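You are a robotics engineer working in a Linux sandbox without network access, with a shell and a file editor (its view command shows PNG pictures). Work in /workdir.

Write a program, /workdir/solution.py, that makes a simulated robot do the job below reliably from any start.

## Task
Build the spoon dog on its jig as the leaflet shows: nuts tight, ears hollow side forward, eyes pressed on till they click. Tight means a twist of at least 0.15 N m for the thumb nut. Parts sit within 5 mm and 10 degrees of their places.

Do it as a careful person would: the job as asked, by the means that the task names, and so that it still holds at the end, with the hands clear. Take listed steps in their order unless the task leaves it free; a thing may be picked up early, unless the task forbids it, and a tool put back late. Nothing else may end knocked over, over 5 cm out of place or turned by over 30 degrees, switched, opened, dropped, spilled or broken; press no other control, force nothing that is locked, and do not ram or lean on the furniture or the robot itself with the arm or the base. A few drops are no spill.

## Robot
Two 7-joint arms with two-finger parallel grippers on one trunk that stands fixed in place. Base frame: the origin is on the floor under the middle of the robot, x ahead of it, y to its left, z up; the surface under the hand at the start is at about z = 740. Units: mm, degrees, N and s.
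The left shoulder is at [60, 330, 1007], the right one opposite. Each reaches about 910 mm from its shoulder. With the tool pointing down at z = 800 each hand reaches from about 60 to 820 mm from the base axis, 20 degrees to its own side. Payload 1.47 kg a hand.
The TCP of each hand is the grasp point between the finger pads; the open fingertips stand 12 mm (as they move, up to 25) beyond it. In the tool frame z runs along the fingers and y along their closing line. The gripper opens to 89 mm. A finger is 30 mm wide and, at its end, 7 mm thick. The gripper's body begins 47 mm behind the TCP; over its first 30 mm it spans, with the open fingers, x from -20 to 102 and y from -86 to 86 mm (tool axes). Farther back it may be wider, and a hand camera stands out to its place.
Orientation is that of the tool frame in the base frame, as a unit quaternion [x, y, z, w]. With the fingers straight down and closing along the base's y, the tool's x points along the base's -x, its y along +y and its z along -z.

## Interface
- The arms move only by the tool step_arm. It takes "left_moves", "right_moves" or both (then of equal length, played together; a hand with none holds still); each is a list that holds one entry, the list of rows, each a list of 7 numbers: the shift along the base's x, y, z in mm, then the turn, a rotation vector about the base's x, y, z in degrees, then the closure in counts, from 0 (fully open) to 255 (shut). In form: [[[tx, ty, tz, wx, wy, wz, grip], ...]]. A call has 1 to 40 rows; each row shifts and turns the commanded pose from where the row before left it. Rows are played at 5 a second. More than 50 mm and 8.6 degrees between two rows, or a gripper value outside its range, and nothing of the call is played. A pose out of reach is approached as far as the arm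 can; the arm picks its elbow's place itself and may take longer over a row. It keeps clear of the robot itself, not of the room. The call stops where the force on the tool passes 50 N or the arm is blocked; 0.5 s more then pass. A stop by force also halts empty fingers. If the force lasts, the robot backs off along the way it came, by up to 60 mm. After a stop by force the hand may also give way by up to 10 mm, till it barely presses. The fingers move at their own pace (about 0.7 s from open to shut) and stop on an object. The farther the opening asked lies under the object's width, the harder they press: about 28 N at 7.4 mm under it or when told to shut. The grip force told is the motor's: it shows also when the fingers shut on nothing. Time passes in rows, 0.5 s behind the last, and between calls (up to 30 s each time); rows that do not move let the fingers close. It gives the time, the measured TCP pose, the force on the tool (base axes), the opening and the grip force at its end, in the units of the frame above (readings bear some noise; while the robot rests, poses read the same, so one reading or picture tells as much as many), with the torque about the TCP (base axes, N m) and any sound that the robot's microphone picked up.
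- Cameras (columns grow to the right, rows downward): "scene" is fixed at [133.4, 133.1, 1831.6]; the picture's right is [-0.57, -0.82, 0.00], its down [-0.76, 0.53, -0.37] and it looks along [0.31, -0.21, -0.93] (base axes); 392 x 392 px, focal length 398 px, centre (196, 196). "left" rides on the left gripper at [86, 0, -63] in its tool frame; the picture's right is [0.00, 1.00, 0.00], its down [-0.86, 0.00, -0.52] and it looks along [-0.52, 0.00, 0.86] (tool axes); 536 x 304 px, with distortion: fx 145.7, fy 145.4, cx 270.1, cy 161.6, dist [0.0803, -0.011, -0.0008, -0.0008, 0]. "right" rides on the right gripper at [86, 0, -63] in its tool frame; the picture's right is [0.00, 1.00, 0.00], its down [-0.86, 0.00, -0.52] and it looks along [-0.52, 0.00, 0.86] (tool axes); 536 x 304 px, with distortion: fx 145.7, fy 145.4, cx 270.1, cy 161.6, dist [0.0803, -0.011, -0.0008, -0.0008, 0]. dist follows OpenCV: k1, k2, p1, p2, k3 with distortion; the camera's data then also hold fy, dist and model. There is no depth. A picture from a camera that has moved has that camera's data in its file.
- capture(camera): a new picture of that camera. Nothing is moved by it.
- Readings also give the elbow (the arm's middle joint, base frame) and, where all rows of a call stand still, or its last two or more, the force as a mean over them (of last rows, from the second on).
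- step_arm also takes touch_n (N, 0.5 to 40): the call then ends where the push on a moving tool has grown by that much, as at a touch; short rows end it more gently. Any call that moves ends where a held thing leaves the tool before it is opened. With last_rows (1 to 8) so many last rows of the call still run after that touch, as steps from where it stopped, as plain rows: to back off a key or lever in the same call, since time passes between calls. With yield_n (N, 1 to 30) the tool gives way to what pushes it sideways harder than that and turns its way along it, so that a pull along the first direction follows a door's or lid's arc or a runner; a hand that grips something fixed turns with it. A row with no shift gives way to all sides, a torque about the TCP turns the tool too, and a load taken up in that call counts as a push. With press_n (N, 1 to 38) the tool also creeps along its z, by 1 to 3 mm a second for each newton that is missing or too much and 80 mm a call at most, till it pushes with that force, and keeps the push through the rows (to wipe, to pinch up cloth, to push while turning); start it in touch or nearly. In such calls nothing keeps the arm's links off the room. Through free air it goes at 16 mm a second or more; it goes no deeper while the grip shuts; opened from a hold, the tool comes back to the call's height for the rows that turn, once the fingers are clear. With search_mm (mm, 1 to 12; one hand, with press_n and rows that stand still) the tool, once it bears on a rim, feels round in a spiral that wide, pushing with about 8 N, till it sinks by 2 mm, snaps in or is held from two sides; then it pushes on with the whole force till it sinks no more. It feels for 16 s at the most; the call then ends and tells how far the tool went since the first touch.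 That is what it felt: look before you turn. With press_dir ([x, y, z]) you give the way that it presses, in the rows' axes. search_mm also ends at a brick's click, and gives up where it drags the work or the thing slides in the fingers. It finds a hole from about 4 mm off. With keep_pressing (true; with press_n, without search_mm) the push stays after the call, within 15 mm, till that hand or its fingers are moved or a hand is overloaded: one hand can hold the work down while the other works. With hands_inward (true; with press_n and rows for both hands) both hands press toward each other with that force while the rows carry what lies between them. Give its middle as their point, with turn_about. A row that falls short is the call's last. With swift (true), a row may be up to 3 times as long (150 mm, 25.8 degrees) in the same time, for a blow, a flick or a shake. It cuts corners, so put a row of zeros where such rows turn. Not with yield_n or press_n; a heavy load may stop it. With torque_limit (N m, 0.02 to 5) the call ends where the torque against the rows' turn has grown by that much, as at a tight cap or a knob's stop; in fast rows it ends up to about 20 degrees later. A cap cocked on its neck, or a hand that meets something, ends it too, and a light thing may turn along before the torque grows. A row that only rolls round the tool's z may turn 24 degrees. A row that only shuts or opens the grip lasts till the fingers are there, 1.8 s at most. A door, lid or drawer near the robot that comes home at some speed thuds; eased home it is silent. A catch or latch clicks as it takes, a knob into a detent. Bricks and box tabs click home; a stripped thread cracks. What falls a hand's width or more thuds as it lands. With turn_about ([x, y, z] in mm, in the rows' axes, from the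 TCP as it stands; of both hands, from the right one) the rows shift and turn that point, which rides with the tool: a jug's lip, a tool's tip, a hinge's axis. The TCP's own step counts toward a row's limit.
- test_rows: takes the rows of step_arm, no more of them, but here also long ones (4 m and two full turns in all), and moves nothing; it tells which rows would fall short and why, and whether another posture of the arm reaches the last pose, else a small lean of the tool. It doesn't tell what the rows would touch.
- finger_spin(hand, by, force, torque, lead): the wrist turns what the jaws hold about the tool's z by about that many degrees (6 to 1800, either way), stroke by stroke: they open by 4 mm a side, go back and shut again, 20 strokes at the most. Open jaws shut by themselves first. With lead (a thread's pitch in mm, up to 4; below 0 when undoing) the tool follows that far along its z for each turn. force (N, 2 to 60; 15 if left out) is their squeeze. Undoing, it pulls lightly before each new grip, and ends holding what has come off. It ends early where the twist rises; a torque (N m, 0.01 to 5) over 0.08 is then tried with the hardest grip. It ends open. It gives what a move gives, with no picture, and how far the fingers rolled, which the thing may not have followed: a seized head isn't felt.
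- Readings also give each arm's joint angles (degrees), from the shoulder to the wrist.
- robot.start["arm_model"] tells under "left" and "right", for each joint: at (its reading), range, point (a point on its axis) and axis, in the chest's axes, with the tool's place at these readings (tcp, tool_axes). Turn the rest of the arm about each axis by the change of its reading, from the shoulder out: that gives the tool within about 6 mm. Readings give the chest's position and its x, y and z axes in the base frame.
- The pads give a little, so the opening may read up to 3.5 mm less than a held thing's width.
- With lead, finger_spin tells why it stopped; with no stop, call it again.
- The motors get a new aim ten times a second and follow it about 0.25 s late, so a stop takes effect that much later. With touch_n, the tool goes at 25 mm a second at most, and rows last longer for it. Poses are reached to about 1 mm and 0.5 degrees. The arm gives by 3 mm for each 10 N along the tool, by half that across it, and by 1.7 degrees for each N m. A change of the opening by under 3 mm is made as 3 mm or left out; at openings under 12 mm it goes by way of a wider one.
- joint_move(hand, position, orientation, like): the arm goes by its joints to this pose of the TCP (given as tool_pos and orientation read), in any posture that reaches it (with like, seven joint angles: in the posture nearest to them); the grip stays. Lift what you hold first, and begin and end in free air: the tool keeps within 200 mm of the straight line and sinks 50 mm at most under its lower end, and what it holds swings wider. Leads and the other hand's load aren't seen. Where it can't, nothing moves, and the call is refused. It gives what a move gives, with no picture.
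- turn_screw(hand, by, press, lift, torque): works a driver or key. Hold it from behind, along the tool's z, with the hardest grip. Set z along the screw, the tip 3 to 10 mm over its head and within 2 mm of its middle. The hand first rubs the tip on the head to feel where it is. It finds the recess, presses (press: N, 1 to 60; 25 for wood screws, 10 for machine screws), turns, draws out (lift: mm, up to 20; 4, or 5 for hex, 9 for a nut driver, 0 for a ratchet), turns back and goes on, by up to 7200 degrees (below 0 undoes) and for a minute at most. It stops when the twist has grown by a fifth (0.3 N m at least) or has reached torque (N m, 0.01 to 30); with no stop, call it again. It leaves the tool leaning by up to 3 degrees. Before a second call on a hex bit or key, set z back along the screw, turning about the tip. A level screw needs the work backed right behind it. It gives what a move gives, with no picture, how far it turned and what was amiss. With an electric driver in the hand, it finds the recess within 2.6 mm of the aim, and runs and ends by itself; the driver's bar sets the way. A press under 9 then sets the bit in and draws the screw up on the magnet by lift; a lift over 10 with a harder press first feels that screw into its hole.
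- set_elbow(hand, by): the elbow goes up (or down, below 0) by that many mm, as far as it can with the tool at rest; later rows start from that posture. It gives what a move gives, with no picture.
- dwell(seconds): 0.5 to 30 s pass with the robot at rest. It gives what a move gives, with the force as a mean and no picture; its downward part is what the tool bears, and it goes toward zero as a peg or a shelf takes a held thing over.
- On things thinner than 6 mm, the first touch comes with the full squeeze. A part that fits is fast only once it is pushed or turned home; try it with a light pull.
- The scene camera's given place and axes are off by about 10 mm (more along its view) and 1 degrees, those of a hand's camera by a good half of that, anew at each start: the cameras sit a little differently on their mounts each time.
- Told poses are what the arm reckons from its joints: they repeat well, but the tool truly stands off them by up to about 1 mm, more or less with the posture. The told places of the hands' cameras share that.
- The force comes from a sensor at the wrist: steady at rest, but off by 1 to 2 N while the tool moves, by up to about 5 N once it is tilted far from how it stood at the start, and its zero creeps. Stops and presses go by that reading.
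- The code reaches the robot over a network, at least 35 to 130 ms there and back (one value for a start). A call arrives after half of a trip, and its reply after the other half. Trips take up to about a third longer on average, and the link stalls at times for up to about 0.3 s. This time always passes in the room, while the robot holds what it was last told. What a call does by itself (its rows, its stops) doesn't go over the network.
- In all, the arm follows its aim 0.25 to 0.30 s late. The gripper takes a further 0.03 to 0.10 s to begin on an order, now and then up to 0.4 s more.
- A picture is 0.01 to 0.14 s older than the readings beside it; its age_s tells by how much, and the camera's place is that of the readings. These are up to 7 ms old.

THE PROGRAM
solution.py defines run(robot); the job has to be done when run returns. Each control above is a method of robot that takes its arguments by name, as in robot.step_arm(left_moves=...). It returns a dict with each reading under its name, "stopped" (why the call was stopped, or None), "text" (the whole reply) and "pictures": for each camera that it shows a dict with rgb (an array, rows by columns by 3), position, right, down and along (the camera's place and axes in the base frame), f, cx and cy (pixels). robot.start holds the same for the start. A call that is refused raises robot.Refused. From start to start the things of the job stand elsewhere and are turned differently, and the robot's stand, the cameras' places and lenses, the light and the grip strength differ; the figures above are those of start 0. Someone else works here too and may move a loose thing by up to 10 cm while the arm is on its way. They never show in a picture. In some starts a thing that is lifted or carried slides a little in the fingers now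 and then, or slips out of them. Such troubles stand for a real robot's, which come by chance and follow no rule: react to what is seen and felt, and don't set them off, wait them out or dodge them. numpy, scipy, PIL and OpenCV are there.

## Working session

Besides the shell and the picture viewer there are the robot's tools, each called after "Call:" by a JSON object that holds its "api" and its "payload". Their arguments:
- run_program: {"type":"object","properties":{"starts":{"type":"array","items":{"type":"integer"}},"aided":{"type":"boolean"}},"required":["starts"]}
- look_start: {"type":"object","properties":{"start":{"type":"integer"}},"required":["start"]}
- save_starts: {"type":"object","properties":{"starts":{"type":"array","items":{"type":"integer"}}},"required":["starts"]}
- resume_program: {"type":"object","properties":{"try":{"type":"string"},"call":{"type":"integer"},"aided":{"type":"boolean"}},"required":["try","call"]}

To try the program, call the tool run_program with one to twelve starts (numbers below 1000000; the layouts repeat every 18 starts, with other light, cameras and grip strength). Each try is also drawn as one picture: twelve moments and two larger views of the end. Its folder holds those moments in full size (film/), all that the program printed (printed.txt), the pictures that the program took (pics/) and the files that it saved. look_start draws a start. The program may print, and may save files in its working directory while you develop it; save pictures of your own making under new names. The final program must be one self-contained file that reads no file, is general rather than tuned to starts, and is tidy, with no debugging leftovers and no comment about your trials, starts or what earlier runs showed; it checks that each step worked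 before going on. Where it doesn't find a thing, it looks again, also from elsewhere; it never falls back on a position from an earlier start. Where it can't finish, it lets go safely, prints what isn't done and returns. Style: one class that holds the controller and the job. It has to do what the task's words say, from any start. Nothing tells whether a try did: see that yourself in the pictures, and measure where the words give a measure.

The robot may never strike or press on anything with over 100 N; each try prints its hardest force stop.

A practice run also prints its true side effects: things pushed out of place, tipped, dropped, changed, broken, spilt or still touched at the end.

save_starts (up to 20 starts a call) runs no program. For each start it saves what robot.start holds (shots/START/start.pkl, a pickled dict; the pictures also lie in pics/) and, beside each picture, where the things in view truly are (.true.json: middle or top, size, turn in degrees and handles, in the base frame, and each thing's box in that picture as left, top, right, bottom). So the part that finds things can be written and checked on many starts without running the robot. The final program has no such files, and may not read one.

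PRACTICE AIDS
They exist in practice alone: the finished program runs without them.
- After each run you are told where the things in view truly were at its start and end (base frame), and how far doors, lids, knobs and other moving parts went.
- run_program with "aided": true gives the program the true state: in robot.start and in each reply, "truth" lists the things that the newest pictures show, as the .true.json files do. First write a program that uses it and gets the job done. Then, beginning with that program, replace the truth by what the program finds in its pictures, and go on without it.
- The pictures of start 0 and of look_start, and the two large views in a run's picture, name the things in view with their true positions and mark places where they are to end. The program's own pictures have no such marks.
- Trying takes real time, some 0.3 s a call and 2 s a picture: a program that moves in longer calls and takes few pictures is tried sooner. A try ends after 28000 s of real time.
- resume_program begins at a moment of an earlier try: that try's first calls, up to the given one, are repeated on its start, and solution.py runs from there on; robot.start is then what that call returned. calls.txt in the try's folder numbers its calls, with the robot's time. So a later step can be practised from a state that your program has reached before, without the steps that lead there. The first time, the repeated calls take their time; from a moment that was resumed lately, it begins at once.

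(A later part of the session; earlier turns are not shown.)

```bash
cd /workdir && cat src/i_plan.py src/g_grasp.py
```

```text
    # ------------------------------------------------------------ choosing grasps

    def holder(self, thing):
        return next((hand for hand in HANDS if self.held[hand] is thing), None)

    def strain(self, hand, tools):
        """A quick guess at how ill each tool pose suits a hand."""
        way, place = tools[..., :3, 2], tools[..., :3, 3]
        stretch, lean = norm(place - 270 * way - self.arms[hand].point[1]), angle(way, -Z)
        tips = place[..., 2] + 23 * way[..., 2] - 15 * np.abs(tools[..., 2, 0])
        body = place[..., 2] - 70 * way[..., 2] - 45 * np.sqrt(1.001 - way[..., 2] ** 2)
        fine = (stretch < 745) & (lean < 125) & (np.minimum(tips, body) > TABLE)
        return np.where(fine, (lean / 40) ** 2 + (np.maximum(0, stretch - 660) / 50) ** 2, np.inf)

    def grasp_cost(self, hand, tools, grasps, points, margin, arrives, spins):
        """How tight and awkward it is to come and go with the tool at each pose; infinite if it can't be done."""
        clear = np.zeros(len(tools))
        sites = np.unique(np.column_stack([grasps.width, grasps.centre]), axis=0, return_inverse=True)[1].ravel()
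        for site in range(sites.max() + 1):
            free = np.flatnonzero(sites == site)
            width, centre = grasps.width[free[0]], apply(tools[free], 20 * Z[None]).mean((0, 1))
            near = around(points, centre)
            free = free[hand_clearance(tools[free], opening(width), near[norm(near - centre) < 24], margin) >= margin]
            clear[free] = np.inf
            moves = [(opening(width), 0, shift(0, 0, -back)) for back in (0, 25, 50, 75)]
            moves += [(width, rise, np.eye(4)) for rise in (0, 15, 35)[:3 if arrives else 1]]
            moves += [(width + 13, -2, turn(Z, degrees)) for degrees in range(0, 180, 30) if spins and arrives]
            for gap, rise, move in moves:
                clear[free] = np.minimum(clear[free], self.room(shift(rise * Z) @ tools[free] @ move, gap, near))
                free = free[clear[free] >= margin]
        cost = np.where(clear >= margin, (np.maximum(0, 5 - clear) / 2.5) ** 2, np.inf)
        for back in (0, 75):
            free = np.isfinite(cost)
            cost[free] += self.posture_cost(hand, tools[free] @ shift(0, 0, -back), thinned(points, 12.0))[0] / 2
        return cost

    def cheapest(self, hand, thing, start=True, goals=None, screwed=False, count=1, limit=30.0):
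        """The cheapest grasps with which a hand can take a thing where it is, let go of it at one of the goals,
        or both."""
        held = self.held[hand] is thing
        grasps = together([grasps_of(thing.kind), *(low_grasps(thing, self.things) if start and not held else ())])
        for way in self.shunned:
            if way.hand == hand and way.thing.kind is thing.kind:
                grasps.cost += 1.5 * ((norm(grasps.centre - way.centre) + np.abs(grasps.width - way.width) < 1)
                                      & (angle(grasps.tool[:, :3, 2], way.tool[:3, 2]) < 20))
        if held:
            grasps = Record(tool=inv(thing.in_hand)[None], cost=np.zeros(1), width=np.array([thing.width]),
                            centre=thing.centre[None], low=np.zeros(1, bool))
        if screwed:
            grasps = some(grasps, along_axis(grasps))
        stations = [thing.pose @ thing.likes] * (start and not held) + [goals] * (goals is not None)
        points = self.obstacles(hand, thing, with_other=False)
        tools = [poses @ grasps.tool[:, None] for poses in stations]
        costs = [self.strain(hand, each) for each in tools]
        sure = [np.full(each.shape, np.inf) for each in costs]
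        for side in list(range(len(stations)))[::-1] * (40 if len(grasps.cost) else 0):
            total = np.sort(grasps.cost + sum(each.min(1) for each in sure))
            bound = min(limit, total[min(count, len(total)) - 1] - 0.7)
            hope = costs[side] + (grasps.cost + sum(each.min(1) for each in costs if each is not costs[side]))[:, None]
            open_ = np.flatnonzero((hope < bound) & np.isinf(sure[side]) & (costs[side] < sure[side].min(1)[:, None]))
            if len(open_):
                at = np.unravel_index(open_[np.argsort(hope.ravel()[open_])[:300]], hope.shape)
                costs[side][at] += self.grasp_cost(hand, tools[side][at], some(grasps, at[0]), points,
                                                   0.3 if held else 1.3, stations[side] is goals, screwed)
                sure[side][at] = costs[side][at]
        total = grasps.cost + sum(each.min(1) for each in sure)
        grasps.cost = total
        return [Record(**vars(some(grasps, at)), hand=hand, thing=thing, then="mount",
                       poses=[poses[each[at].argmin()] for poses, each in zip(stations, sure)])
                for at in np.argsort(total)[:count] if total[at] < limit]

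    def free_spots(self, thing):
        """Places on the bare table with room for a thing and in reach of both hands, the best first."""
        spots = ground_at(TABLE)[::6, ::6].reshape(-1, 3)
        size = norm(thing.points[:, :2] - thing.middle[:2]).max()
        points = [apply(each.pose, each.kind.mesh.faces.reshape(-1, 3) if each.kind is LEAFLET else each.points)
                  for each in self.things if each is not thing]
        free = cKDTree(np.concatenate(points + [self.obstacles(HANDS[0], thing, False)])[:, :2]).query(spots[:, :2])[0] - size
        fine = on_table(spots, self.jig, size + 35) & ~on_slab(spots, self.jig, -size - 50) & (free > 18)
        fine &= np.all([~on_slab(spots, each, -size - 15) for each in self.things if each.slab], 0)
        fine &= spots[:, 0] < self.jig.pose[0, 3] + 60
        stretch = np.max([norm((spots - arm.point[0])[:, :2]) for arm in self.arms.values()], 0)
        worth = free.clip(0, 65) - 0.3 * np.maximum(stretch - 580, 0) - 0.3 * np.maximum(330 - spots[:, 0], 0)
        chosen = []
        for spot in spots[fine][np.argsort(-worth[fine])]:
            if len(chosen) < 3 and all(norm(spot - earlier) > 60 for earlier in chosen):
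                chosen.append(spot)
        return chosen

    def hands_for(self, thing):
        return [self.holder(thing)] if self.holder(thing) else HANDS

    def places_aside(self, thing, rests):
        """For each free spot on the table, the poses in which a thing may be left there."""
        for spot in self.free_spots(thing):
            yield np.array([shift(spot + Z) @ spin @ shift(-apply(rest, thing.middle) * [1, 1, 0]) @ rest
                            for rest in rests for spin in SPINS[::2]])

    def ways_aside(self, thing, rests):
        """Ways to set a thing down on the table in one of these resting poses."""
        for goals, hand in itertools.product(self.places_aside(thing, rests), self.hands_for(thing)):
            for way in self.cheapest(hand, thing, goals=goals):
                way.then = "set down"
                yield way

    def ways_by_table(self, thing, rests, goals, screwed, changes):
        """Ways to a goal that set the thing down and take it anew, with that many more changes of grasp."""
        for way in self.ways_aside(thing, rests):
            lying = make_thing(thing.kind, way.poses[-1])
            if thing.kind in STEADY and lying.pose[2, 2] > 0.9:
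                lying.pose = levelled(lying.pose, thing.middle)
            set_down(lying, self.things)
            self.things[self.things.index(thing)] = lying
            way.cost += 3 + min((each.cost for each in self.ways(lying, goals, screwed, changes)), default=np.inf)
            self.things[self.things.index(lying)] = thing
            yield way

    def meeting(self, giver, gives, takes, middle):
        """The cost and pose of the best place in the air for a thing on which both hands have these grasps."""
        grasps = {giver: gives, other(giver): takes}
        base = pose(Rotation.align_vectors(-Y, grasps["left"][:3, 2] - grasps["right"][:3, 2])[0].as_matrix())
        x, y = self.jig.pose[:2, 3]
        poses = np.array([shift(x - 110, y / 3, z) @ turn(Z, yaw) @ turn(X, roll) @ turn(Y, pitch) @ base @ shift(-middle)
                          for z in (900, 970) for yaw in (-25, 0, 25) for roll in (-25, 0, 25) for pitch in range(0, 360, 30)])
        cost = sum(0.2 * self.strain(hand, poses @ grasp) for hand, grasp in grasps.items()) + (poses[:, 2, 3] - 900) / 150
        poses, cost, joints = poses[np.argsort(cost)[:70]], np.sort(cost)[:70], {}
        points = thinned(np.concatenate([apply(each.pose, each.points) for each in self.things
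                                         if each not in self.held.values()] + [TRUNK]), 10.0)
        for hand, grasp in grasps.items():
            awkward, joints[hand] = self.posture_cost(hand, poses @ grasp, points)
            cost += awkward + self.posture_cost(hand, poses @ grasp @ shift(0, 0, -70), points)[0] / 2
            cost[self.room(poses @ grasp, 30, points) < 24] = np.inf
        cost[self.between_arms(giver, joints[giver], joints[other(giver)]) < 10] = np.inf
        return cost.min(), poses[cost.argmin()]

    def ways_by_air(self, thing, giver, goals, screwed):
        """Ways to a goal that pass the thing from one hand to the other."""
        taking = self.cheapest(other(giver), thing, False, goals, screwed, 150, 9.0)
        giving = self.cheapest(giver, thing, count=300, limit=12.0) if taking else []
        if not giving:
            return
        likes = thing.likes[::3]
        gives, takes = np.array([way.tool for way in giving]), np.array([like @ way.tool for way in taking for like in likes])
        cost = np.add.outer([way.cost for way in giving], np.repeat([way.cost for way in taking], len(likes)))
        cost += (np.maximum(0, 95 - angle(gives[:, None, :3, 2], takes[:, :3, 2])) / 18) ** 2
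        order, count = np.argsort(cost, axis=None)[:16000], 0
        for first, second in (np.unravel_index(order[at:at + 800], cost.shape) for at in range(0, len(order), 800)):
            widths = np.array([(giving[a].width, taking[b // len(likes)].width) for a, b in zip(first, second)])
            between, clear = inv(gives[first]) @ takes[second], np.zeros(len(first))
            for mine, theirs in np.unique(widths, axis=0):
                free = np.flatnonzero((widths == (mine, theirs)).all(1))
                clear[free] = 6.0
                for poses, gap, their_gap in ((between, opening(theirs), mine), (inv(between), opening(mine), theirs),
                                              (between, theirs, mine), (between @ shift(0, 0, -20), opening(theirs), mine)):
                    clear[free] = np.minimum(clear[free], hand_clearance(poses[free], gap, hand_points(round(their_gap)), 6.0))
                    free = free[clear[free] > 1.8]
            total = np.where(clear > 1.8, cost[first, second] + (6 - clear) ** 2 / 6, np.inf)
            for at in np.argsort(total)[:min(3, np.isfinite(total).sum())]:
                way, onward = Record(**vars(giving[first[at]])), taking[second[at] // len(likes)]
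                awkward, way.meeting = self.meeting(giver, way.tool, takes[second[at]], thing.middle)
                way.taker = Record(hand=other(giver), tool=takes[second[at]], width=onward.width,
                                   centre=apply(likes[second[at] % len(likes)], onward.centre), low=False)
                way.cost, way.then = total[at] + awkward + 3, "pass"
                count += np.isfinite(awkward)
                yield way
            if count >= 4:
                return

    def ways(self, thing, goals, screwed, changes):
        """Ways to bring a thing to one of the goals with that many changes of grasp."""
        hands, steady = self.hands_for(thing), thing.kind in STEADY
        if changes == 0:
            return [way for hand in hands for way in self.cheapest(hand, thing, True, goals, screwed)]
        if changes == 1:
            ways = [way for hand in hands for way in self.ways_by_air(thing, hand, goals, screwed)]
            count = 4 * (steady or not any(np.isfinite(way.cost) for way in ways))
            return ways + list(itertools.islice(self.ways_by_table(thing, usual_rests(thing), goals, screwed, 0), count))
        ways = [way for aside in itertools.islice(self.places_aside(thing, thing.rests[:1]), int(steady))
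                for hand in hands for way in self.ways_by_air(thing, hand, aside, False)]
        for rest in thing.rests[1:4]:
            if not any(np.isfinite(way.cost) for way in ways):
                ways += itertools.islice(self.ways_by_table(thing, [rest], goals, screwed, 1), 1)
        return ways

    def plan(self, things, step):
        """The cheapest way to bring one of the things to a step's seat. A hold in which mounting has failed
        is soon given up."""
        goals, ways = self.find(step.support).pose @ step.seat @ step.kind.likes, []
        for changes, good, fair in ((0, 3, 16 if self.holder(things[0]) else 9), (1, 14, np.inf), (2, np.inf, np.inf)):
            for thing in things:
                for way in self.ways(thing, goals, step.finish == "screw", changes):
                    way.cost += 8 * thing.misses * (changes == 0)
                    ways.append(way)
                if min((way.cost for way in ways), default=np.inf) < good:
                    break
            best = min(ways, key=lambda way: way.cost, default=None)
            if best and best.cost < fair:
                return best
        raise Trouble(f"no way to bring the {step.name} to its place")


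# ---------------------------------------------------------------- grasps and the leaflet's steps

NUT_TORQUE, PITCH = 0.25, 1.0


def opening(width):
    """The gap with which the fingers come to a thing and leave it."""
    return round(max(width + 8, 14))


def thinned(points, spacing):
    cells = np.int64(np.floor(points / spacing)) @ [1 << 40, 1 << 20, 1]
    return points[np.unique(cells, return_index=True)[1]]


def around(points, place):
    """The points near a place, the sparser the farther off they are."""
    far = norm(points - place)
    return np.concatenate([points[far < 45], thinned(points[(far >= 45) & (far < 90)], 5.0),
                           thinned(points[(far >= 90) & (far < 420)], 11.0)])


def grasps_at(site, flips):
    """Tool poses that put the pads on a grip site, and how poor a hold each gives."""
    centre, tools, costs = site.line.mean(0), [], []
    level = X if abs(site.closing[2]) > 0.99 else unit(np.cross(site.closing, Z))
    for closing, degrees in itertools.product((site.closing, -site.closing)[:flips], range(0, 360, 15)):
        way = turn(closing, degrees)[:3, :3] @ level
        axes = np.column_stack([np.cross(closing, way), closing, way])
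        x, _, z = ((site.line - centre) @ axes).T
        tips = np.unique(np.round(z.max() * np.array([0.3, 0.7, 1, 1, 1, 1]) + [0, 0, 0.5, 3, 6, 12]))
        for tip, side in itertools.product(tips, (0, -7, 7, -11.5, 11.5, -17, 17)):
            inset = np.minimum(15 - np.abs(x - side), tip - z)
            if (inset > 0.3).mean() > 0.45:
                tools.append(pose(axes, centre) @ shift(side, 0, tip - finger_tip(site.width)))
                costs.append(site.cost + 3 * (inset <= 0.3).mean() + (side / 16) ** 2 + tip / 30
                             + (max(0, 5 - inset[inset > 0.3].mean()) / 2.5) ** 2)
    return np.array(tools), np.array(costs)


def usable(kind, site, tools, cost, low=False):
    """Those of the grasps on a site in which nothing but the pads touches the thing."""
    points = around(kind.points, site.line.mean(0))
    clear = hand_clearance(tools, site.width + 4, points, 2.0)
    tools, cost = tools[clear > 0.9], (cost + 1.5 * (2 - clear))[clear > 0.9]
    free = np.min([hand_clearance(tools @ shift(0, 0, -back), opening(site.width), points, 2.0)
                   for back in (0, 12, 26)], 0) > 1.5
    return Record(tool=tools[free], cost=cost[free], width=np.full(free.sum(), site.width),
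                  centre=np.tile(site.line.mean(0), (free.sum(), 1)), low=np.full(free.sum(), low))


def together(records):
    return Record(**{key: np.concatenate([getattr(each, key) for each in records]) for key in vars(records[0])})


@functools.lru_cache(maxsize=None)
def grasps_of(kind):
    """The grasps of a kind, in its own axes."""
    return together([usable(kind, site, *grasps_at(site, 1 if len(kind.likes) > 1 else 2)) for site in kind.grips])


def over_floor(tool, width, things):
    """The tool pose next to this one with the fingers straight down and their tips just over the floor."""
    tips = apply(tool, np.array([(x, y * (opening(width) / 2 + 7), finger_tip(width)) for x in (-15, 15) for y in (-1, 1)]))
    height = floor_under(tips, things).max() + 0.45 + max(finger_tip(width), finger_tip(opening(width)))
    return shift(*tips.mean(0)[:2], height) @ turn(Z, heading(tool)) @ turn(X, 180)


def low_grasps(thing, things):
    """More grasps for a thing where it lies flat: with the fingertips on the floor."""
    for site in thing.grips:
        closing, line = thing.pose[:3, :3] @ site.closing, apply(thing.pose, site.line)
        if len(thing.likes) == 1 and abs(closing[2]) < 0.3 and (line[:, 2] - floor_under(line, things)).mean() < 6:
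            start = shift(line.mean(0)) @ turn(Z, np.degrees(np.arctan2(closing[1], closing[0])) + 90) @ turn(X, 180)
            sides = np.repeat([0, -7, 7, -11.5, 11.5], 2)
            tools = [over_floor(start @ turn(Z, 180 * number) @ shift(side, 0, 0), site.width, things)
                     for number, side in enumerate(sides)]
            if (apply(inv(tools[0]), line)[:, 2] < finger_tip(site.width) + 0.2).mean() > 0.6:
                yield usable(thing.kind, site, inv(thing.pose) @ np.array(tools), site.cost + 2 + (sides / 16) ** 2, True)


def usual_rests(thing):
    """The poses in which a thing is best set down. One with a round foot may lean, as it rights itself."""
    if thing.kind in (NUT, EYE) and thing.pose[2, 2] < 0.9:
        leans = (15, 30) if thing.kind is EYE else (15,)
        return [np.eye(4)] + [shift(0, 0, lean / 10) @ turn(X, lean) @ spin for lean in leans for spin in SPINS[::3]]
    return thing.rests[:1] if thing.kind in STEADY else thing.rests[1:3]


def along_axis(grasps):
    """Which grasps hold a nut by its knurl so that the wrist's roll turns it."""
    return (grasps.tool[:, 2, 2] < -0.997) & (norm(grasps.centre[:, :2] - apply(grasps.tool, 22 * Z[None])[:, 0, :2]) < 3) \
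        & (grasps.width > 20)


def likeliest_hole(tries, play):
    """Where a hole with that much play most likely is, after tries (x, y, height) that came down on its rim."""
    if not len(tries):
        return np.zeros(2)
    spots = np.stack(np.meshgrid(*[np.linspace(-4.5, 4.5, 37) * play] * 2), -1).reshape(-1, 2)
    far = norm(spots[:, None] - tries[:, :2])
    rim = tries[:, 2] - 0.6 * far.clip(None, play + 1.8)
    cost = 0.5 * (norm(spots) / (1.0 + play)) ** 2 + 0.5 * len(tries) * rim.var(1) / 0.5 ** 2
    return spots[(cost - np.log(1.02 - np.exp(-0.5 * (far / play) ** 4)).sum(1)).argmin()]


def make_step(name, kind, support, seat, entry, play, finish="rest"):
    """A part's seat on its support, how far it goes from where the two first overlap, and by how much it may
    miss the way in. Within `inside` of its seat it has surely found that way."""
    return Record(name=name, kind=kind, support=support, seat=shift(seat), entry=entry, play=play, finish=finish,
                  inside=7.5 if finish == "screw" else entry - 3.8, thing=None, fast=False)


def leaflet_steps():
    studs = (("shoulder", SHOULDER), ("hip", HIP))
    steps = [make_step("spine", SPINE, JIG, (0, 0, POST_TOP), 10.0, 0.8)]
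    steps += [make_step(kind.name, kind, SPINE, (HIP if hind else SHOULDER, 0, -POST_TOP), 22.5 if left else 30.5, 1.3)
              for (hind, left), kind in LEGS.items()]
    steps += [make_step(f"{name} spacer", SPACER, SPINE, (x, 0, 22.4), 14.6, 1.3) for name, x in studs]
    steps += [make_step(f"{name} nut", NUT, SPINE, (x, 0, 28.4), 8.6, 1.2, "screw") for name, x in studs]
    steps += [make_step("tail", TAIL, SPINE, (122, 0, 5.7), 12.0, 0.8),
              make_step("tongue", TONGUE, SPINE, (NECK, 0, 42), 25.2, 1.3),
              make_step("skull", SKULL, SPINE, (NECK, 0, 48.8), 18.4, 1.3),
              make_step("neck nut", NUT, SPINE, (NECK, 0, 56.9), 10.3, 1.2, "screw")]
    steps += [make_step(f"{side} eye", EYE, SKULL, pin, 4.0, 0.6, "click") for side, pin in zip(HANDS, EYE_PINS)]
    steps += [make_step(f"{side} ear", EAR, SKULL, (x, y, z - 12), 12.0, 0.8) for side, (x, y, z) in zip(HANDS, EAR_SOCKETS)]
    return steps
```

```bash
cd /workdir && cat src/d_models.py src/e_fit.py
```

```text
# ---------------------------------------------------------------- the things

TABLE = 740.0
TABLE_TOP = ((-258.0, 335.0), (-488.0, 462.0))  # from the jig, in the base's axes
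TALLEST_PART = 112.0
PLATE = ((-121.1, 147.2), (-64.5, 64.5))
FOOT_MARKS = [(x, y) for x in (-35.1, 75.0) for y in (-31.0, 31.0)]
SHOULDER, HIP, NECK = 0.0, 100.0, -54.0
POST_TOP = 87.4
STEEL, BRASS, BLACK = range(3)  # copper counts as brass
SPINS = [turn(Z, degrees) for degrees in range(0, 360, 15)]


def resting_poses(points, likes, leaning):
    """The poses in which a shape may come to lie on the plane z = 0: upright, then the lowest first."""
    hull = ConvexHull(points)
    corners, ups = points[hull.simplices] - points.mean(0), -hull.equations[:, :3]
    heights, facets = -(ups * corners[:, 0]).sum(1), np.arange(len(ups))
    shares = -(np.linalg.pinv(corners.transpose(0, 2, 1)) @ ups[..., None])[..., 0]
    onto = np.where(shares.min(1) > -1e-6, facets, hull.neighbors[facets, shares.argmin(1)])
    for _ in range(10):
        onto = onto[onto]
    chance = np.abs(np.linalg.det(corners)) / norm(corners.mean(1)) ** 3
    chosen = [Z]
    for facet in sorted(set(onto), key=lambda facet: heights[facet]):
        like = likes[:, :3, :3] @ ups[facet]
        if angle(like[:, None], np.array(chosen)).min() > 13 \
                and chance[angle(like[:, None], ups[onto]).min(0) < 13].sum() > 0.02 * chance.sum():
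            chosen.append(ups[facet])
    turns = [pose(Rotation.align_vectors(Z, up)[0].as_matrix()) for up in chosen[:7]] + list(leaning)
    return [shift(0, 0, -apply(T, points)[:, 2].min()) @ T for T in turns]


def make_kind(name, mesh, spacing=2.5, slab=None, grips=(), likes=(np.eye(4),), colour=STEEL, leaning=()):
    """What all things of one shape share. A slab is the extent of a level top that things may stand on;
    `likes` are the poses in which the shape looks the same."""
    points, likes = scatter(mesh, spacing), np.array(likes)
    middle = (points.min(0) + points.max(0)) / 2
    radius = np.sqrt(((points - middle) ** 2).sum(1).mean())
    return Record(name=name, mesh=mesh, points=points[points[:, 2] > 1] if slab else points, middle=middle,
                  radius=radius, slab=slab, grips=grips, likes=likes, colour=colour,
                  rests=resting_poses(points, likes, leaning) if grips else [])


def make_thing(kind, T):
    return Record(**vars(kind), kind=kind, pose=T.copy(), placed=False, score=0.5, misses=0)


def middle_of(thing):
    return apply(thing.pose, thing.middle)


def grip(start, end, closing, width, cost=0.0):
    """A line midway between two faces that the pads can close on."""
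    return Record(line=np.linspace(start, end, 9), closing=unit(closing), width=width, cost=cost)


def chamfered_ring(outer, inner, z, chamfer=0.7):
    return lathe([(inner, z[0]), (outer, z[0]), (outer, z[1]), (inner + 2 * chamfer, z[1]), (inner, z[1] - chamfer)],
                 closed=True)


def chamfered_socket(outer, inner, z, x=0.0, y=0.0, chamfer=0.8):
    mouth = np.add(inner, 2 * chamfer)
    return block([(*inner, z[0]), (*outer, z[0]), (*outer, z[1]), (*mouth, z[1]), (*inner, z[1] - chamfer)], x, y, True)


def jig_kind():
    marks = [paint(circle(48) * [35.1, 19.6, 0] + [x, y, 0]) for x, y in FOOT_MARKS]
    posts = [tube(14.9, 9.0, (0, POST_TOP), x) for x in (SHOULDER, HIP)] + [lathe([(11.8, 0), (11.8, 118.0)], -97.0)]
    guides = [lathe([(9, 0), (9, 3), (3, 7)], x, y) for x in (-31, 79) for y in (-58, 58)]
    guides += [block([(12, 18, 0), (12, 18, 3), (8, 13, 7)], x) for x in (-31, 79)]
    tabs = [box(ends, (-11, 11), (-12, -8)) for ends in ((-139, -121.3), (147.4, 165))]
    return make_kind("jig", join(box(*PLATE, (-12, 0)), *marks, *posts, *guides, *tabs), 3.0, PLATE)


def leaflet_kind():
    side = np.array([[-2, 0, 0], [158, 0, 256], [200, 0, 0]])
    return make_kind("leaflet", loft([side - 211 * Y, side + 211 * Y]), 9.0)


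def spoon_board_kind():
    top = ((-137.0, 137.0), (-140.0, 140.0))
    rests = [box((63, 75), (-6, 6), (0, 16)), box((1.5, 10.5), (-12, 12), (0, 16)), box((0, 44), (-101, -89), (0, 20)),
             tube(15, 8, (0, 12), -1, 95), tube(15, 8, (0, 12), 99, 95), lathe([(10, 0), (10, 45)], -96, 95)]
    return make_kind("spoon board", join(box(*top, (-10, 0)), *rests), 3.0, top)


def fittings_board_kind():
    top = ((-130.0, 130.0), (-60.0, 60.0))
    rests = [socket((6, 9.5), (4, 7.5), (0, 11), x, 30) for x in (-100, -50, 0)]
    rests += [box((x - 2.5, x + 2.5), (19, 41), (0, 6)) for x in (60, 105)]
    return make_kind("fittings board", join(box(*top, (-10, 0)), *rests), 2.5, top)


def spine_kind():
    neck = [(-47.6, 0, 36.6, 6.5), (-40.8, 0, 31.1, 4.3), (-35.5, 0, 17.3, 4.1), (-32.1, 0, 12.3, 4.0),
            (-24.2, 0, 5.7, 3.9), (-17.3, 0, 3.1, 4.4), (-5.9, 0, 3.0, 5.6)]
    back = [(6, 0, 2.7, 6.5), (28, 0, 1.4, 7.6), (50, 0, 0.9, 8.8), (73, 0, 1.5, 10.8), (95, 0, 2.9, 12.7),
            (128.2, 0, 3.2, 10.1)]
    stud = [(6.4, -9.9), (7.9, -9.1), (7.9, 0), (18, 0), (18, 6), (5.8, 6), (5.8, 25.3), (5.6, 36), (3.6, 37)]
    mesh = join(moved(shift(-95.3, 0, 42) @ turn(X, 180), bowl(70.8, 41.0, 11.4)), strip(neck, 2.6), strip(back, 2.4),
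                lathe(stud, SHOULDER), lathe(stud, HIP), lathe([(17, 36), (17, 42)], NECK),
                block([(6.1, 6.1, 42), (6.1, 6.1, 56.7)], NECK), lathe([(5.6, 56.7), (5.6, 66.2), (3.6, 67.2)], NECK),
                chamfered_socket((6.5, 10.1), (3.7, 8.2), (5, 17.7), 122.0))
    grips = [grip((x - 12, 0, 1.2), (x + 12, 0, 1.2), way, width, abs(x - 50) / 40)
             for x, across in ((28, 7.6), (50, 8.8), (72, 10.8)) for way, width in ((Y, across), (Z, 2.8))]
    grips += [grip((x, 0, 8), (x, 0, 24), way, 5.8, cost) for x, cost in ((SHOULDER, 2.0), (HIP, 4.0)) for way in (X, Y)]
    grips += [grip((NECK, 0, 44), (NECK, 0, 56), way, 6.1, 2.5) for way in (X, Y)]
    grips += [grip((-96, 0, 41.5), (-82, 0, 41.5), Y, 41.0, 4.0)]
    return make_kind("spine", mesh, grips=grips, leaning=[turn(X, roll) for roll in (-95, -55, -30, 30, 55, 95)])


def leg_kind(hind, left):
    top = 110.0 if left else 102.0
    if hind:
        stem = [(10, 30.8, 1.8, 5.3), (23.3, 28.3, 22.8, 4.4), (7.6, 25.2, 50.5, 6.8), (-9.9, 22.5, 73.9, 11.4),
                (-0.9, 20.5, 93.3, 13.5), (0.1, 19.6, top - 0.4, 11.3)]
    else:
        stem = [(-1.9, 30.6, 2.4, 6.0), (5.7, 29.6, 11.2, 3.7), (2.7, 25.4, 48.5, 6.3), (0, 20.7, 90.5, 13.4),
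                (0.1, 19.7, top - 0.4, 10.9)]
    foot = -24.6 if hind else -35.0
    mesh = join(moved(shift(foot, 31, 0), bowl(69.6, 40.0, 10.0)), strip(stem, 2.0),
                chamfered_ring(15.7, 6.9, (top - 8, top)), box((-2, 2), (7.5, 14.8), (top - 6.7, top - 1.1)))
    side = np.array([1, -1 if left else 1, 1])
    grips = [grip((0, 0, top - 7.5), (0, 0, top - 0.5), turn(Z, degrees)[:3, 0], 15.7, abs(degrees) / 40)
             for degrees in range(-45, 46, 15)]
    lower, upper = (np.array(stem[at][:3]) * side for at in ((1, 3) if hind else (2, 3)))
    for share in (0.35, 0.7):
        ends = [lower + (upper - lower) * (share + off) for off in (-0.15, 0.15)]
        grips.append(grip(*ends, np.cross(upper - lower, Y), 2.4, 2.5))
    grips.append(grip(upper - 5 * Z, upper + 5 * Z, X, 13.4, 3.0))
    grips.append(grip((-6, 0, top - 4), (6, 0, top - 4), Z, 8.0, 2.0))
    grips.append(grip(side * (foot, 31, 1), side * (foot + 12, 31, 1), Y, 40.0, 4.0))
    name = f"{'left' if left else 'right'} {'hind' if hind else 'front'} leg"
    return make_kind(name, moved(np.diag([*side, 1.0]), mesh), grips=grips)


def spacer_kind():
    mesh = lathe([(7.8, 0), (18.2, 0), (18.2, 6), (7.8, 6), (7, 5.5), (7, 0.5)], closed=True)
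    likes = SPINS + [spin @ shift(0, 0, 6) @ turn(X, 180) for spin in SPINS]
    return make_kind("spacer", mesh, 1.5, grips=[grip((0, 0, 0.5), (0, 0, 5.5), X, 18.0)], likes=likes)


def nut_kind():
    mesh = lathe([(7, 0), (13.9, 0), (13.9, 9), (23.2, 9), (23.2, 17), (21.1, 18), (7, 18)], closed=True)
    grips = [grip((0, 0, 9.5), (0, 0, 17), X, 23.0), grip((0, 0, 0.5), (0, 0, 8.5), X, 14.0, 0.5)]
    return make_kind("nut", mesh, 1.8, grips=grips, likes=SPINS, colour=BRASS)


def tail_kind():
    stations = [(0, 0, 0, 6.0), (0.2, 0, 16, 6.0), (1.7, 0, 25.3, 4.2), (9.3, 0, 36.1, 5.3), (14.9, 0, 44.2, 7.1),
                (20.6, 0, 54.5, 11.4), (23.7, 0, 63.2, 13.6), (24.7, 0, 73.5, 13.7), (23.7, 0, 83.6, 6.1)]
    grips = [grip((24.2, 0, 65), (24.2, 0, 81), X, 2.6), grip((23.7, 0, 63), (24.7, 0, 74), Y, 13.7, 1.0),
             grip((0, 0, 4), (0, 0, 18), X, 2.2, 2.0), grip((7, 0, 33), (17, 0, 48), (0.82, 0, -0.57), 2.4, 2.0),
             grip((0, 0, 2), (0, 0, 15), Y, 6.0, 2.5)]
    return make_kind("tail", strip(stations, 2.0), 1.8, grips=grips)


def tongue_kind():
    mesh = join(moved(shift(-96.7, 0, 3.7) @ turn(X, 180), bowl(35.6, 21.9, 5.0)),
                chamfered_socket((12.7, 12.7), (6.8, 6.8), (0, 6.8)),
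                strip([(-81, 0, 2.5, 4.8), (-45, 0, 1.9, 4.8), (-6, 0, 1.2, 5.4)], 1.8))
    grips = [grip((-5.5, 0, 2), (5.5, 0, 5), Y, 12.7), grip((0, -5, 3.4), (0, 5, 3.4), Z, 6.8, 2.0)]
    grips += [grip((x - 10, 0, 1.8), (x + 10, 0, 1.8), way, width, cost)
              for x, cost in ((-25, 1.5), (-60, 3.0)) for way, width in ((Y, 5.0), (Z, 2.0))]
    return make_kind("tongue", mesh, 1.8, grips=grips, colour=BRASS)


EYE_PINS = [(-47.5, side * 8.4, 7.7) for side in (-1, 1)]
EAR_SOCKETS = [(-25.8, side * 15.3, 16.2) for side in (-1, 1)]


def skull_kind():
    pins = [lathe([(7.9, 2), (7.9, z), (3.9, z), (3.9, 11.5), (2.5, 12.2)], x, y) for x, y, z in EYE_PINS]
    sockets = [chamfered_socket((6.2, 10.1), (3.8, 8.0), (-3.4, z), x, y, 0.9) for x, y, z in EAR_SOCKETS]
    mesh = join(moved(shift(-43.5, 0, -4.7), bowl(71.3, 42.6, 11.8)), *pins, *sockets,
                chamfered_socket((12.7, 12.7), (6.9, 6.9), (0, 8.1)), box((-17.5, -6.3), (-3.2, 3.2), (2.0, 4.4)),
                lathe([(5, -3), (9.6, -0.7), (9.6, 2.9), (3.9, 5.5)], -76.2))
    grips = [grip((-4, 0, 1.5), (5.5, 0, 6.5), Y, 12.7), grip((-52, 0, -4), (-36, 0, -4), Y, 42.6, 2.5),
             grip((0, -5, 4), (0, 5, 4), Z, 8.1, 2.0)]
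    return make_kind("skull", mesh, 2.0, grips=grips)


def eye_kind():
    dome = [(11.6 * np.cos(rise), 7.2 + 5.9 * np.sin(rise)) for rise in np.radians([0, 20, 40, 60, 80])]
    return make_kind("eye", lathe([(11.5, 0), *dome]), 1.3, grips=[grip((0, 0, 1), (0, 0, 7.5), X, 11.6)], likes=SPINS,
                     colour=BLACK)


def ear_kind():
    mesh = join(moved(shift(-1.6, 0, 36.1) @ turn(Y, 90), bowl(41.8, 25.8, 7.2, wall=0.8)),
                box((-1.1, 1.1), (-3.1, 3.1), (0, 17.1)))
    grips = [grip((1.9, 0, 33), (1.9, 0, 43), X, 7.0), grip((-1.2, 0, 29), (-1.2, 0, 37), Y, 26.0, 2.0),
             grip((0, 0, 2), (0, 0, 13), X, 2.2, 3.0), grip((0, 0, 1), (0, 0, 12), Y, 6.2, 2.5)]
    return make_kind("ear", mesh, 1.6, grips=grips)


JIG, LEAFLET, SPOON_BOARD, FITTINGS_BOARD = jig_kind(), leaflet_kind(), spoon_board_kind(), fittings_board_kind()
SPINE, SPACER, NUT, TAIL, TONGUE = spine_kind(), spacer_kind(), nut_kind(), tail_kind(), tongue_kind()
SKULL, EYE, EAR = skull_kind(), eye_kind(), ear_kind()
LEGS = {(hind, left): leg_kind(hind, left) for left in (False, True) for hind in (False, True)}
STEADY = (NUT, EYE, SPACER, *LEGS.values())  # the parts that stand upright on a broad base

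# Where the boards' rests hold their parts.
RESTS = [(SPOON_BOARD, TONGUE, shift(70, 0, 16) @ turn(Y, -0.5)), (SPOON_BOARD, SKULL, shift(65.5, -95, 23)),
         (FITTINGS_BOARD, TAIL, shift(-0.7, 30, 2.5) @ turn(Y, 6))]
RESTS += [(FITTINGS_BOARD, EAR, shift(x - 0.4, 30, 2.3) @ turn(Y, 5.7)) for x in (-100, -50)]
RESTS += [(FITTINGS_BOARD, SPACER, shift(x, 30, 6.3)) for x in (60, 105)]


# ---------------------------------------------------------------- pictures

MOUNT = pose(np.column_stack([Y, [-0.8563, 0, -0.5165], [-0.5165, 0, 0.8563]]), [86.0, 0.0, -63.3])
TOOL_DOUBT = np.array([0.5] * 3 + [np.radians(0.1)] * 3)
PROFILE_STEP = 0.5


def make_picture(shot, hand, gap, mounts):
    """A hand camera's picture. `mounts` holds each camera's true pose on its tool, `slack` the tool's
    true pose in the told one."""
    axes = Rotation.from_matrix(np.column_stack([shot["right"], shot["down"], shot["along"]])).as_matrix()
    rgb = np.ascontiguousarray(shot["rgb"])
    soft = cv2.GaussianBlur(rgb.astype(np.float32), (0, 0), 0.7)
    grain = float(np.median(norm(soft[::3, 2::3][:, :170] - soft[::3, :-2:3][:, :170]))) / 2
    return Record(hand=hand, rgb=rgb, grain=grain, gap=gap, mounts=mounts, slack=np.eye(4), load=np.zeros((0, 3, 3)),
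                  told=pose(axes, shot["position"]) @ inv(MOUNT), focal=np.array([shot["f"], shot["fy"]]),
                  centre=np.array([shot["cx"], shot["cy"]]) - 0.5, dist=np.array(shot["dist"], float))


def camera(picture):
    return picture.told @ picture.slack @ picture.mounts[picture.hand]


def pixels(picture, points):
    """Where points in the camera's axes show in its picture; far outside it where they can't."""
    depth = np.maximum(points[..., 2], 1e-3)
    x, y = points[..., 0] / depth, points[..., 1] / depth
    out = x * x + y * y
    unseen = (out > 4.5) | (depth < 15)
    out = np.minimum(out, 4.5)
    k1, k2, p1, p2 = picture.dist[:4].tolist()
    radial = 1 + out * (k1 + k2 * out)
    spots = np.stack([x * radial + 2 * p1 * x * y + p2 * (out + 2 * x * x),
                      y * radial + 2 * p2 * x * y + p1 * (out + 2 * y * y)], -1)
    spots *= picture.focal
    spots += picture.centre
    spots[unseen] = -1000
    return spots


def project(picture, points):
    return pixels(picture, apply(inv(camera(picture)), points))


def in_frame(picture, spots, border=0):
    height, width = picture.rgb.shape[:2]
    x, y = spots[..., 0], spots[..., 1]
    return (x >= border) & (y >= border) & (x <= width - 1 - border) & (y <= height - 1 - border)


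def rays(picture, spots):
    """The directions, in the base frame, in which the camera looks through these pixels."""
    (fx, fy), (cx, cy) = picture.focal, picture.centre
    matrix = np.array([[fx, 0, cx], [0, fy, cy], [0, 0, 1]])
    flat = cv2.undistortPoints(np.asarray(spots, float).reshape(-1, 1, 2), matrix, picture.dist)[:, 0]
    return unit(np.column_stack([flat, np.ones(len(flat))])) @ camera(picture)[:3, :3].T


def sample(image, spots, how=cv2.INTER_LINEAR):
    spots = np.asarray(spots, np.float32)
    return cv2.remap(image, spots[..., 0], spots[..., 1], how, borderMode=cv2.BORDER_REPLICATE)


def hidden(points, faces):
    """Which points lie behind any of the triangles, all given in a camera's axes."""
    behind = np.zeros(len(points), bool)
    normal = np.cross(faces[:, 1] - faces[:, 0], faces[:, 2] - faces[:, 0])
    level = (normal * faces[:, 0]).sum(1)
    front = (level < 0) & (faces[..., 2].min(1) > 5)
    if not len(points) or not front.any():
        return behind
    faces, normal, level = faces[front], normal[front], level[front]
    corners, flat = faces[..., :2] / faces[..., 2:], points[:, :2] / points[:, 2:]
    low, high = corners.min(1), corners.max(1)
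    for group in np.array_split(np.arange(len(points)), len(points) // 150 + 1):
        spots = flat[group]
        near = np.flatnonzero(((low <= spots.max(0)) & (high >= spots.min(0))).all(1))
        i, j = np.nonzero((spots[:, :1] >= low[near, 0]) & (spots[:, :1] <= high[near, 0])
                          & (spots[:, 1:] >= low[near, 1]) & (spots[:, 1:] <= high[near, 1]))
        i, j = group[i], near[j]
        a = corners[j] - flat[i, None]
        b = np.roll(a, -1, 1)
        covered = (a[..., 0] * b[..., 1] - a[..., 1] * b[..., 0] <= 0).all(1)
        behind[i[covered & ((normal[j] * points[i]).sum(1) < level[j])]] = True
    return behind


def outline(picture, mesh, T, spacing=2.0):
    """Points along the edges of a mesh that face a camera, in the camera's axes."""
    seen = inv(camera(picture)) @ T
    facing = (mesh.sides * (inv(seen)[:3, 3] - mesh.edges[:, :1])).sum(2) > 0
    rim = facing[:, 0] != facing[:, 1]
    crease = facing.all(1) & (((mesh.sides[:, 0] * mesh.sides[:, 1]).sum(1) < 0.75) | mesh.painted)
    chosen = np.flatnonzero(rim | crease)
    ends = apply(seen, mesh.edges[chosen])
    length = norm(np.diff(unit(ends), axis=1))[:, 0] * picture.focal[0] / spacing
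    stops = np.arange(0.5, length.sum())
    edge = np.searchsorted(np.cumsum(length), stops)
    share = ((np.cumsum(length)[edge] - stops) / length[edge])[:, None]
    points = ends[edge, 0] * share + ends[edge, 1] * (1 - share)
    keep = in_frame(picture, pixels(picture, points), 2)
    edge = edge[keep]
    return Record(points=points[keep], along=unit(ends[edge, 1] - ends[edge, 0]), share=share[keep],
                  outward=unit(mesh.sides[chosen[edge]].sum(1)) @ seen[:3, :3].T, edge=chosen[edge],
                  rim=rim[chosen[edge]], painted=mesh.painted[chosen[edge]])


def some(record, keep):
    return Record(**{key: value[keep] for key, value in vars(record).items()})


def edge_marks(picture, marks, reach):
    """Adds to points on a model's edges the picture's edges within reach (pixels) across them."""
    spots = pixels(picture, marks.points)
    slope = np.stack([pixels(picture, marks.points + 0.01 * axis) - spots for axis in (X, Y, Z)], 1) / 0.01
    along = unit((marks.along[..., None] * slope).sum(1))
    across = along[:, ::-1] * [1, -1]
    marks.gain = (slope * across[:, None]).sum(2)
    steps = np.arange(-reach - 2, reach + 2.01, PROFILE_STEP)
    line = spots[:, None] + across[:, None] * steps[:, None]
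    image = picture.rgb.astype(np.float32)
    left, middle, right = (cv2.GaussianBlur(sample(image, line + along[:, None] * side, cv2.INTER_CUBIC), (5, 1), 1.0)
                           for side in (-1, 0, 1))
    colour = (left + middle + right) / 3
    rise = norm(colour[:, 4:-2] - colour[:, 2:-4])
    slant = norm(right - left)[:, 3:-3] / 2
    light = colour.sum(2)
    ridge = (light[:, 3:-3] - np.maximum(light[:, 6:], light[:, :-6])).clip(0) / 3
    line_height = (2 * light[:, 3:-3] - light[:, 6:] - light[:, :-6]).clip(0)
    height = np.where(marks.painted[:, None], line_height, rise)
    strength = np.where(marks.painted[:, None], ridge, (rise - slant).clip(0))[:, 1:-1] ** 2
    before, top, after = height[:, :-2], height[:, 1:-1], height[:, 2:]
    peak = (top > before) & (top >= after)
    marks.offset = steps[4:-4] + PROFILE_STEP * peak * (before - after) / (2 * (before + after - 2 * top) - 1e-6)
    marks.strength = peak * strength / (strength + (2.5 * picture.grain + 2) ** 2)
    return marks


def observe(picture, body, faces, reach, spacing=2.0):
    """The marks of a body's edges that the triangles (in the camera's axes) don't hide."""
    marks = outline(picture, body.mesh, body.pose, spacing)
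    marks = some(marks, ~hidden(marks.points + 0.2 * marks.outward, faces))
    return edge_marks(picture, marks, reach) if len(marks.points) else None


def screens(picture, bodies, pads=True):
    """The triangles of the bodies and of the camera's own fingers and their load, in the camera's axes."""
    view = inv(camera(picture))
    faces = [apply(view @ body.pose, body.mesh.faces) for body in bodies]
    riding = np.concatenate([finger_screen(picture.gap, pads), picture.load])
    return np.concatenate(faces + [apply(inv(picture.mounts[picture.hand]), riding)])


def leverage(marks, frame):
    """How far marks move across their edges for a small shift and turn of this frame."""
    gain = marks.gain @ frame[:3, :3]
    return np.hstack([gain, np.cross(apply(inv(frame), marks.points), gain)])


def agreement(marks, moves=0.0, width=0.8):
    """For each mark, how well a picture edge lies where the mark is moved to (0 to 1)."""
    miss = (marks.offset - np.reshape(moves, (-1, 1))) / width
    return marks.strength * np.exp(-0.5 * miss * miss)


def best_guess(found, jacobian, doubt):
    """Searches the changes that `doubt` allows for the one that puts most marks on picture edges."""
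    chance = np.random.default_rng(0)
    scaled = (jacobian * doubt / PROFILE_STEP).astype(np.float32)
    peaks = np.pad(found.strength, ((0, 0), (1, 1))).astype(np.float32)
    rows = np.arange(len(peaks)) * peaks.shape[1]
    typical = np.sqrt((scaled ** 2).sum(1).mean())
    guesses = np.zeros((1, len(doubt)))
    for spread, count in ((1.0, 700), (0.4, 400), (0.2, 300), (0.1, 200)):
        blur = max(1.3, 0.3 * spread * typical)
        table = np.minimum(cv2.GaussianBlur(peaks, (2 * int(2 * blur) + 1, 1), blur) * blur * 2.5, 1)
        table[:, [0, -1]] = table.mean()
        fresh = guesses[chance.integers(len(guesses), size=count)] + spread * chance.normal(size=(count, len(doubt)))
        guesses = np.vstack([guesses, fresh])
        at = (guesses.astype(np.float32) @ scaled.T + peaks.shape[1] / 2).clip(0, peaks.shape[1] - 1).astype(int)
        merit = table.ravel()[at + rows].mean(1) - 0.002 * (guesses ** 2).sum(1)
        guesses = guesses[np.argsort(-merit)[:8]]
    return guesses[0] * doubt


def settle(found, jacobian, doubt, drift, step, widths):
    """The change that brings marks onto their nearest picture edges, weighed against `doubt`."""
    for width in widths:
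        match = agreement(found, jacobian @ step, width)
        total = match.sum(1) + 1e-9
        weight = 2.0 * found.weight * total / (total + 0.25) / width
        aim = (match * found.offset).sum(1) / total
        firmness = (jacobian.T * weight) @ jacobian + np.diag(doubt ** -2.0)
        step = np.linalg.solve(firmness, jacobian.T @ (weight * aim) - drift / doubt ** 2)
    return step


def pooled(groups):
    return Record(offset=np.concatenate([marks.offset for marks in groups]),
                  strength=np.concatenate([marks.strength for marks in groups]),
                  weight=np.concatenate([np.where(marks.rim | marks.painted, 1.0, 0.5) for marks in groups]))


def fit(pictures, body, doubt, others=(), axes=None, rounds=3, search=True):
    """Moves a body onto its edges in the pictures. `doubt` is how far off it may be, as shifts and turns
    (degrees) in `axes`, a pose that stands at the body's middle unless it is given. Returns the share of
    its edges that the pictures bear out."""
    axes = shift(apply(body.pose, body.middle)) if axes is None else axes
    doubt = np.concatenate([doubt[:3], np.radians(doubt[3:])])
    drift, score, body.marks = np.zeros(6), 0.0, 0
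    others = [each for each in others if each is not body and norm(middle_of(each) - middle_of(body)) < 110 + 1.7 * (each.radius + body.radius)]
    for turn_number in range(rounds if pictures else 0):
        wide = search and turn_number == 0
        swing = 2 * (doubt[:3].max() + doubt[3:].max() * body.radius) if wide else 0
        nearest = min(norm(camera(picture)[:3, 3] - axes[:3, 3]) for picture in pictures)
        reach = int(np.clip(swing * 170 / nearest, 3, 16))
        groups = [(picture, observe(picture, body, screens(picture, [body, *others]), reach)) for picture in pictures]
        groups = [(picture, marks) for picture, marks in groups if marks is not None]
        if not groups:
            return 0.0
        found = pooled([marks for _, marks in groups])
        body.marks = len(found.weight)
        jacobian = np.vstack([leverage(marks, inv(camera(picture)) @ axes) for picture, marks in groups])
        step = best_guess(found, jacobian, doubt) if wide else np.zeros(6)
        step = settle(found, jacobian, doubt, drift, step, (1.2, 1.0, 0.8, 0.7, 0.6, 0.6))
        body.pose = axes @ twist(step) @ inv(axes) @ body.pose
        axes, drift = axes @ shift(step[:3]), drift + step
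        score = (agreement(found, jacobian @ step).max(1) * found.weight).sum() / (found.weight.sum() + 5)
    return float(score)


def climb(merit, doubt, count=1500, rounds=6):
    """The best of ever closer random guesses about zero; `merit` rates a stack of them."""
    chance = np.random.default_rng(0)
    best = np.zeros((1, len(doubt)))
    for spread in 0.55 ** np.arange(rounds):
        fresh = best[chance.integers(len(best), size=count)] + spread * doubt * chance.normal(size=(count, len(doubt)))
        best = np.vstack([best, fresh])
        best = best[np.argsort(-merit(best))[:10]]
    return best[0]


def mount_by_fingers(pictures):
    """A camera's rough pose on its tool, from the dark shape that its fingers keep in all pictures."""
    picture = pictures[0]
    light = np.max([each.rgb.max(2) for each in pictures], 0).astype(np.float32)
    light = np.log(cv2.GaussianBlur(light, (0, 0), 1.0).clip(10, 110))
    fingers = Record(mesh=finger_mesh(picture.gap), pose=picture.told)
    marks = outline(picture, fingers.mesh, fingers.pose)
    faces = screens(picture, [fingers], pads=False)
    outward = unit(np.cross(marks.along, marks.points))
    outward *= np.sign((outward * marks.outward).sum(1))[:, None]
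    outer, inner = marks.points + 1.5 * outward, marks.points - 1.5 * outward
    free = marks.rim & ~hidden(3 * outer, faces)

    def merit(shifts):
        return (sample(light, pixels(picture, outer[free] - shifts[:, None]))
                - sample(light, pixels(picture, inner[free] - shifts[:, None]))).mean(1)

    return picture.mounts[picture.hand] @ shift(climb(merit, np.array([7.0, 7.0, 11.0])))


def calibrate(pictures, jig, jig_doubt):
    """Fits a camera's pose on its tool and the jig's pose to pictures of the jig and the fingers."""
    mounts, hand = pictures[0].mounts, pictures[0].hand
    jig_doubt = np.concatenate([jig_doubt[:3], np.radians(jig_doubt[3:])])
    doubt = np.concatenate([[3, 3, 3], np.radians([1, 1, 1]), jig_doubt, np.tile(TOOL_DOUBT, len(pictures))])
    drift, score = np.zeros(len(doubt)), 0.0
    for reach in (12, 6, 3, 3):
        groups, blocks = [], []
        for number, picture in enumerate(pictures):
            fingers = Record(mesh=finger_mesh(picture.gap), pose=picture.told @ picture.slack)
            for body in (jig, fingers):
                marks = observe(picture, body, screens(picture, [jig, fingers], pads=False), reach, 3.0)
                if marks is None:
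                    continue
                gains = np.zeros((len(marks.points), len(pictures) + 2, 6))
                gains[:, 0] = -leverage(marks, np.eye(4))
                if body is jig:
                    gains[:, 1] = leverage(marks, inv(camera(picture)) @ jig.pose)
                    gains[:, 2 + number] = -leverage(marks, inv(mounts[hand]))
                groups.append(marks)
                blocks.append(gains.reshape(len(gains), -1))
        found, jacobian, step = pooled(groups), np.vstack(blocks), np.zeros(len(doubt))
        if reach > 3:
            step[:12] = best_guess(found, jacobian[:, :12], doubt[:12] * reach / 16)
        step = settle(found, jacobian, doubt, drift, step, (1.5, 1.2, 1.0, 0.8, 0.7, 0.6, 0.6))
        drift += step
        mounts[hand] = mounts[hand] @ twist(step[:6])
        jig.pose = jig.pose @ twist(step[6:12])
        for picture, change in zip(pictures, step[12:].reshape(-1, 6)):
            picture.slack = picture.slack @ twist(change)
        score = agreement(found, jacobian @ step).max(1).mean()
    return float(score)
```

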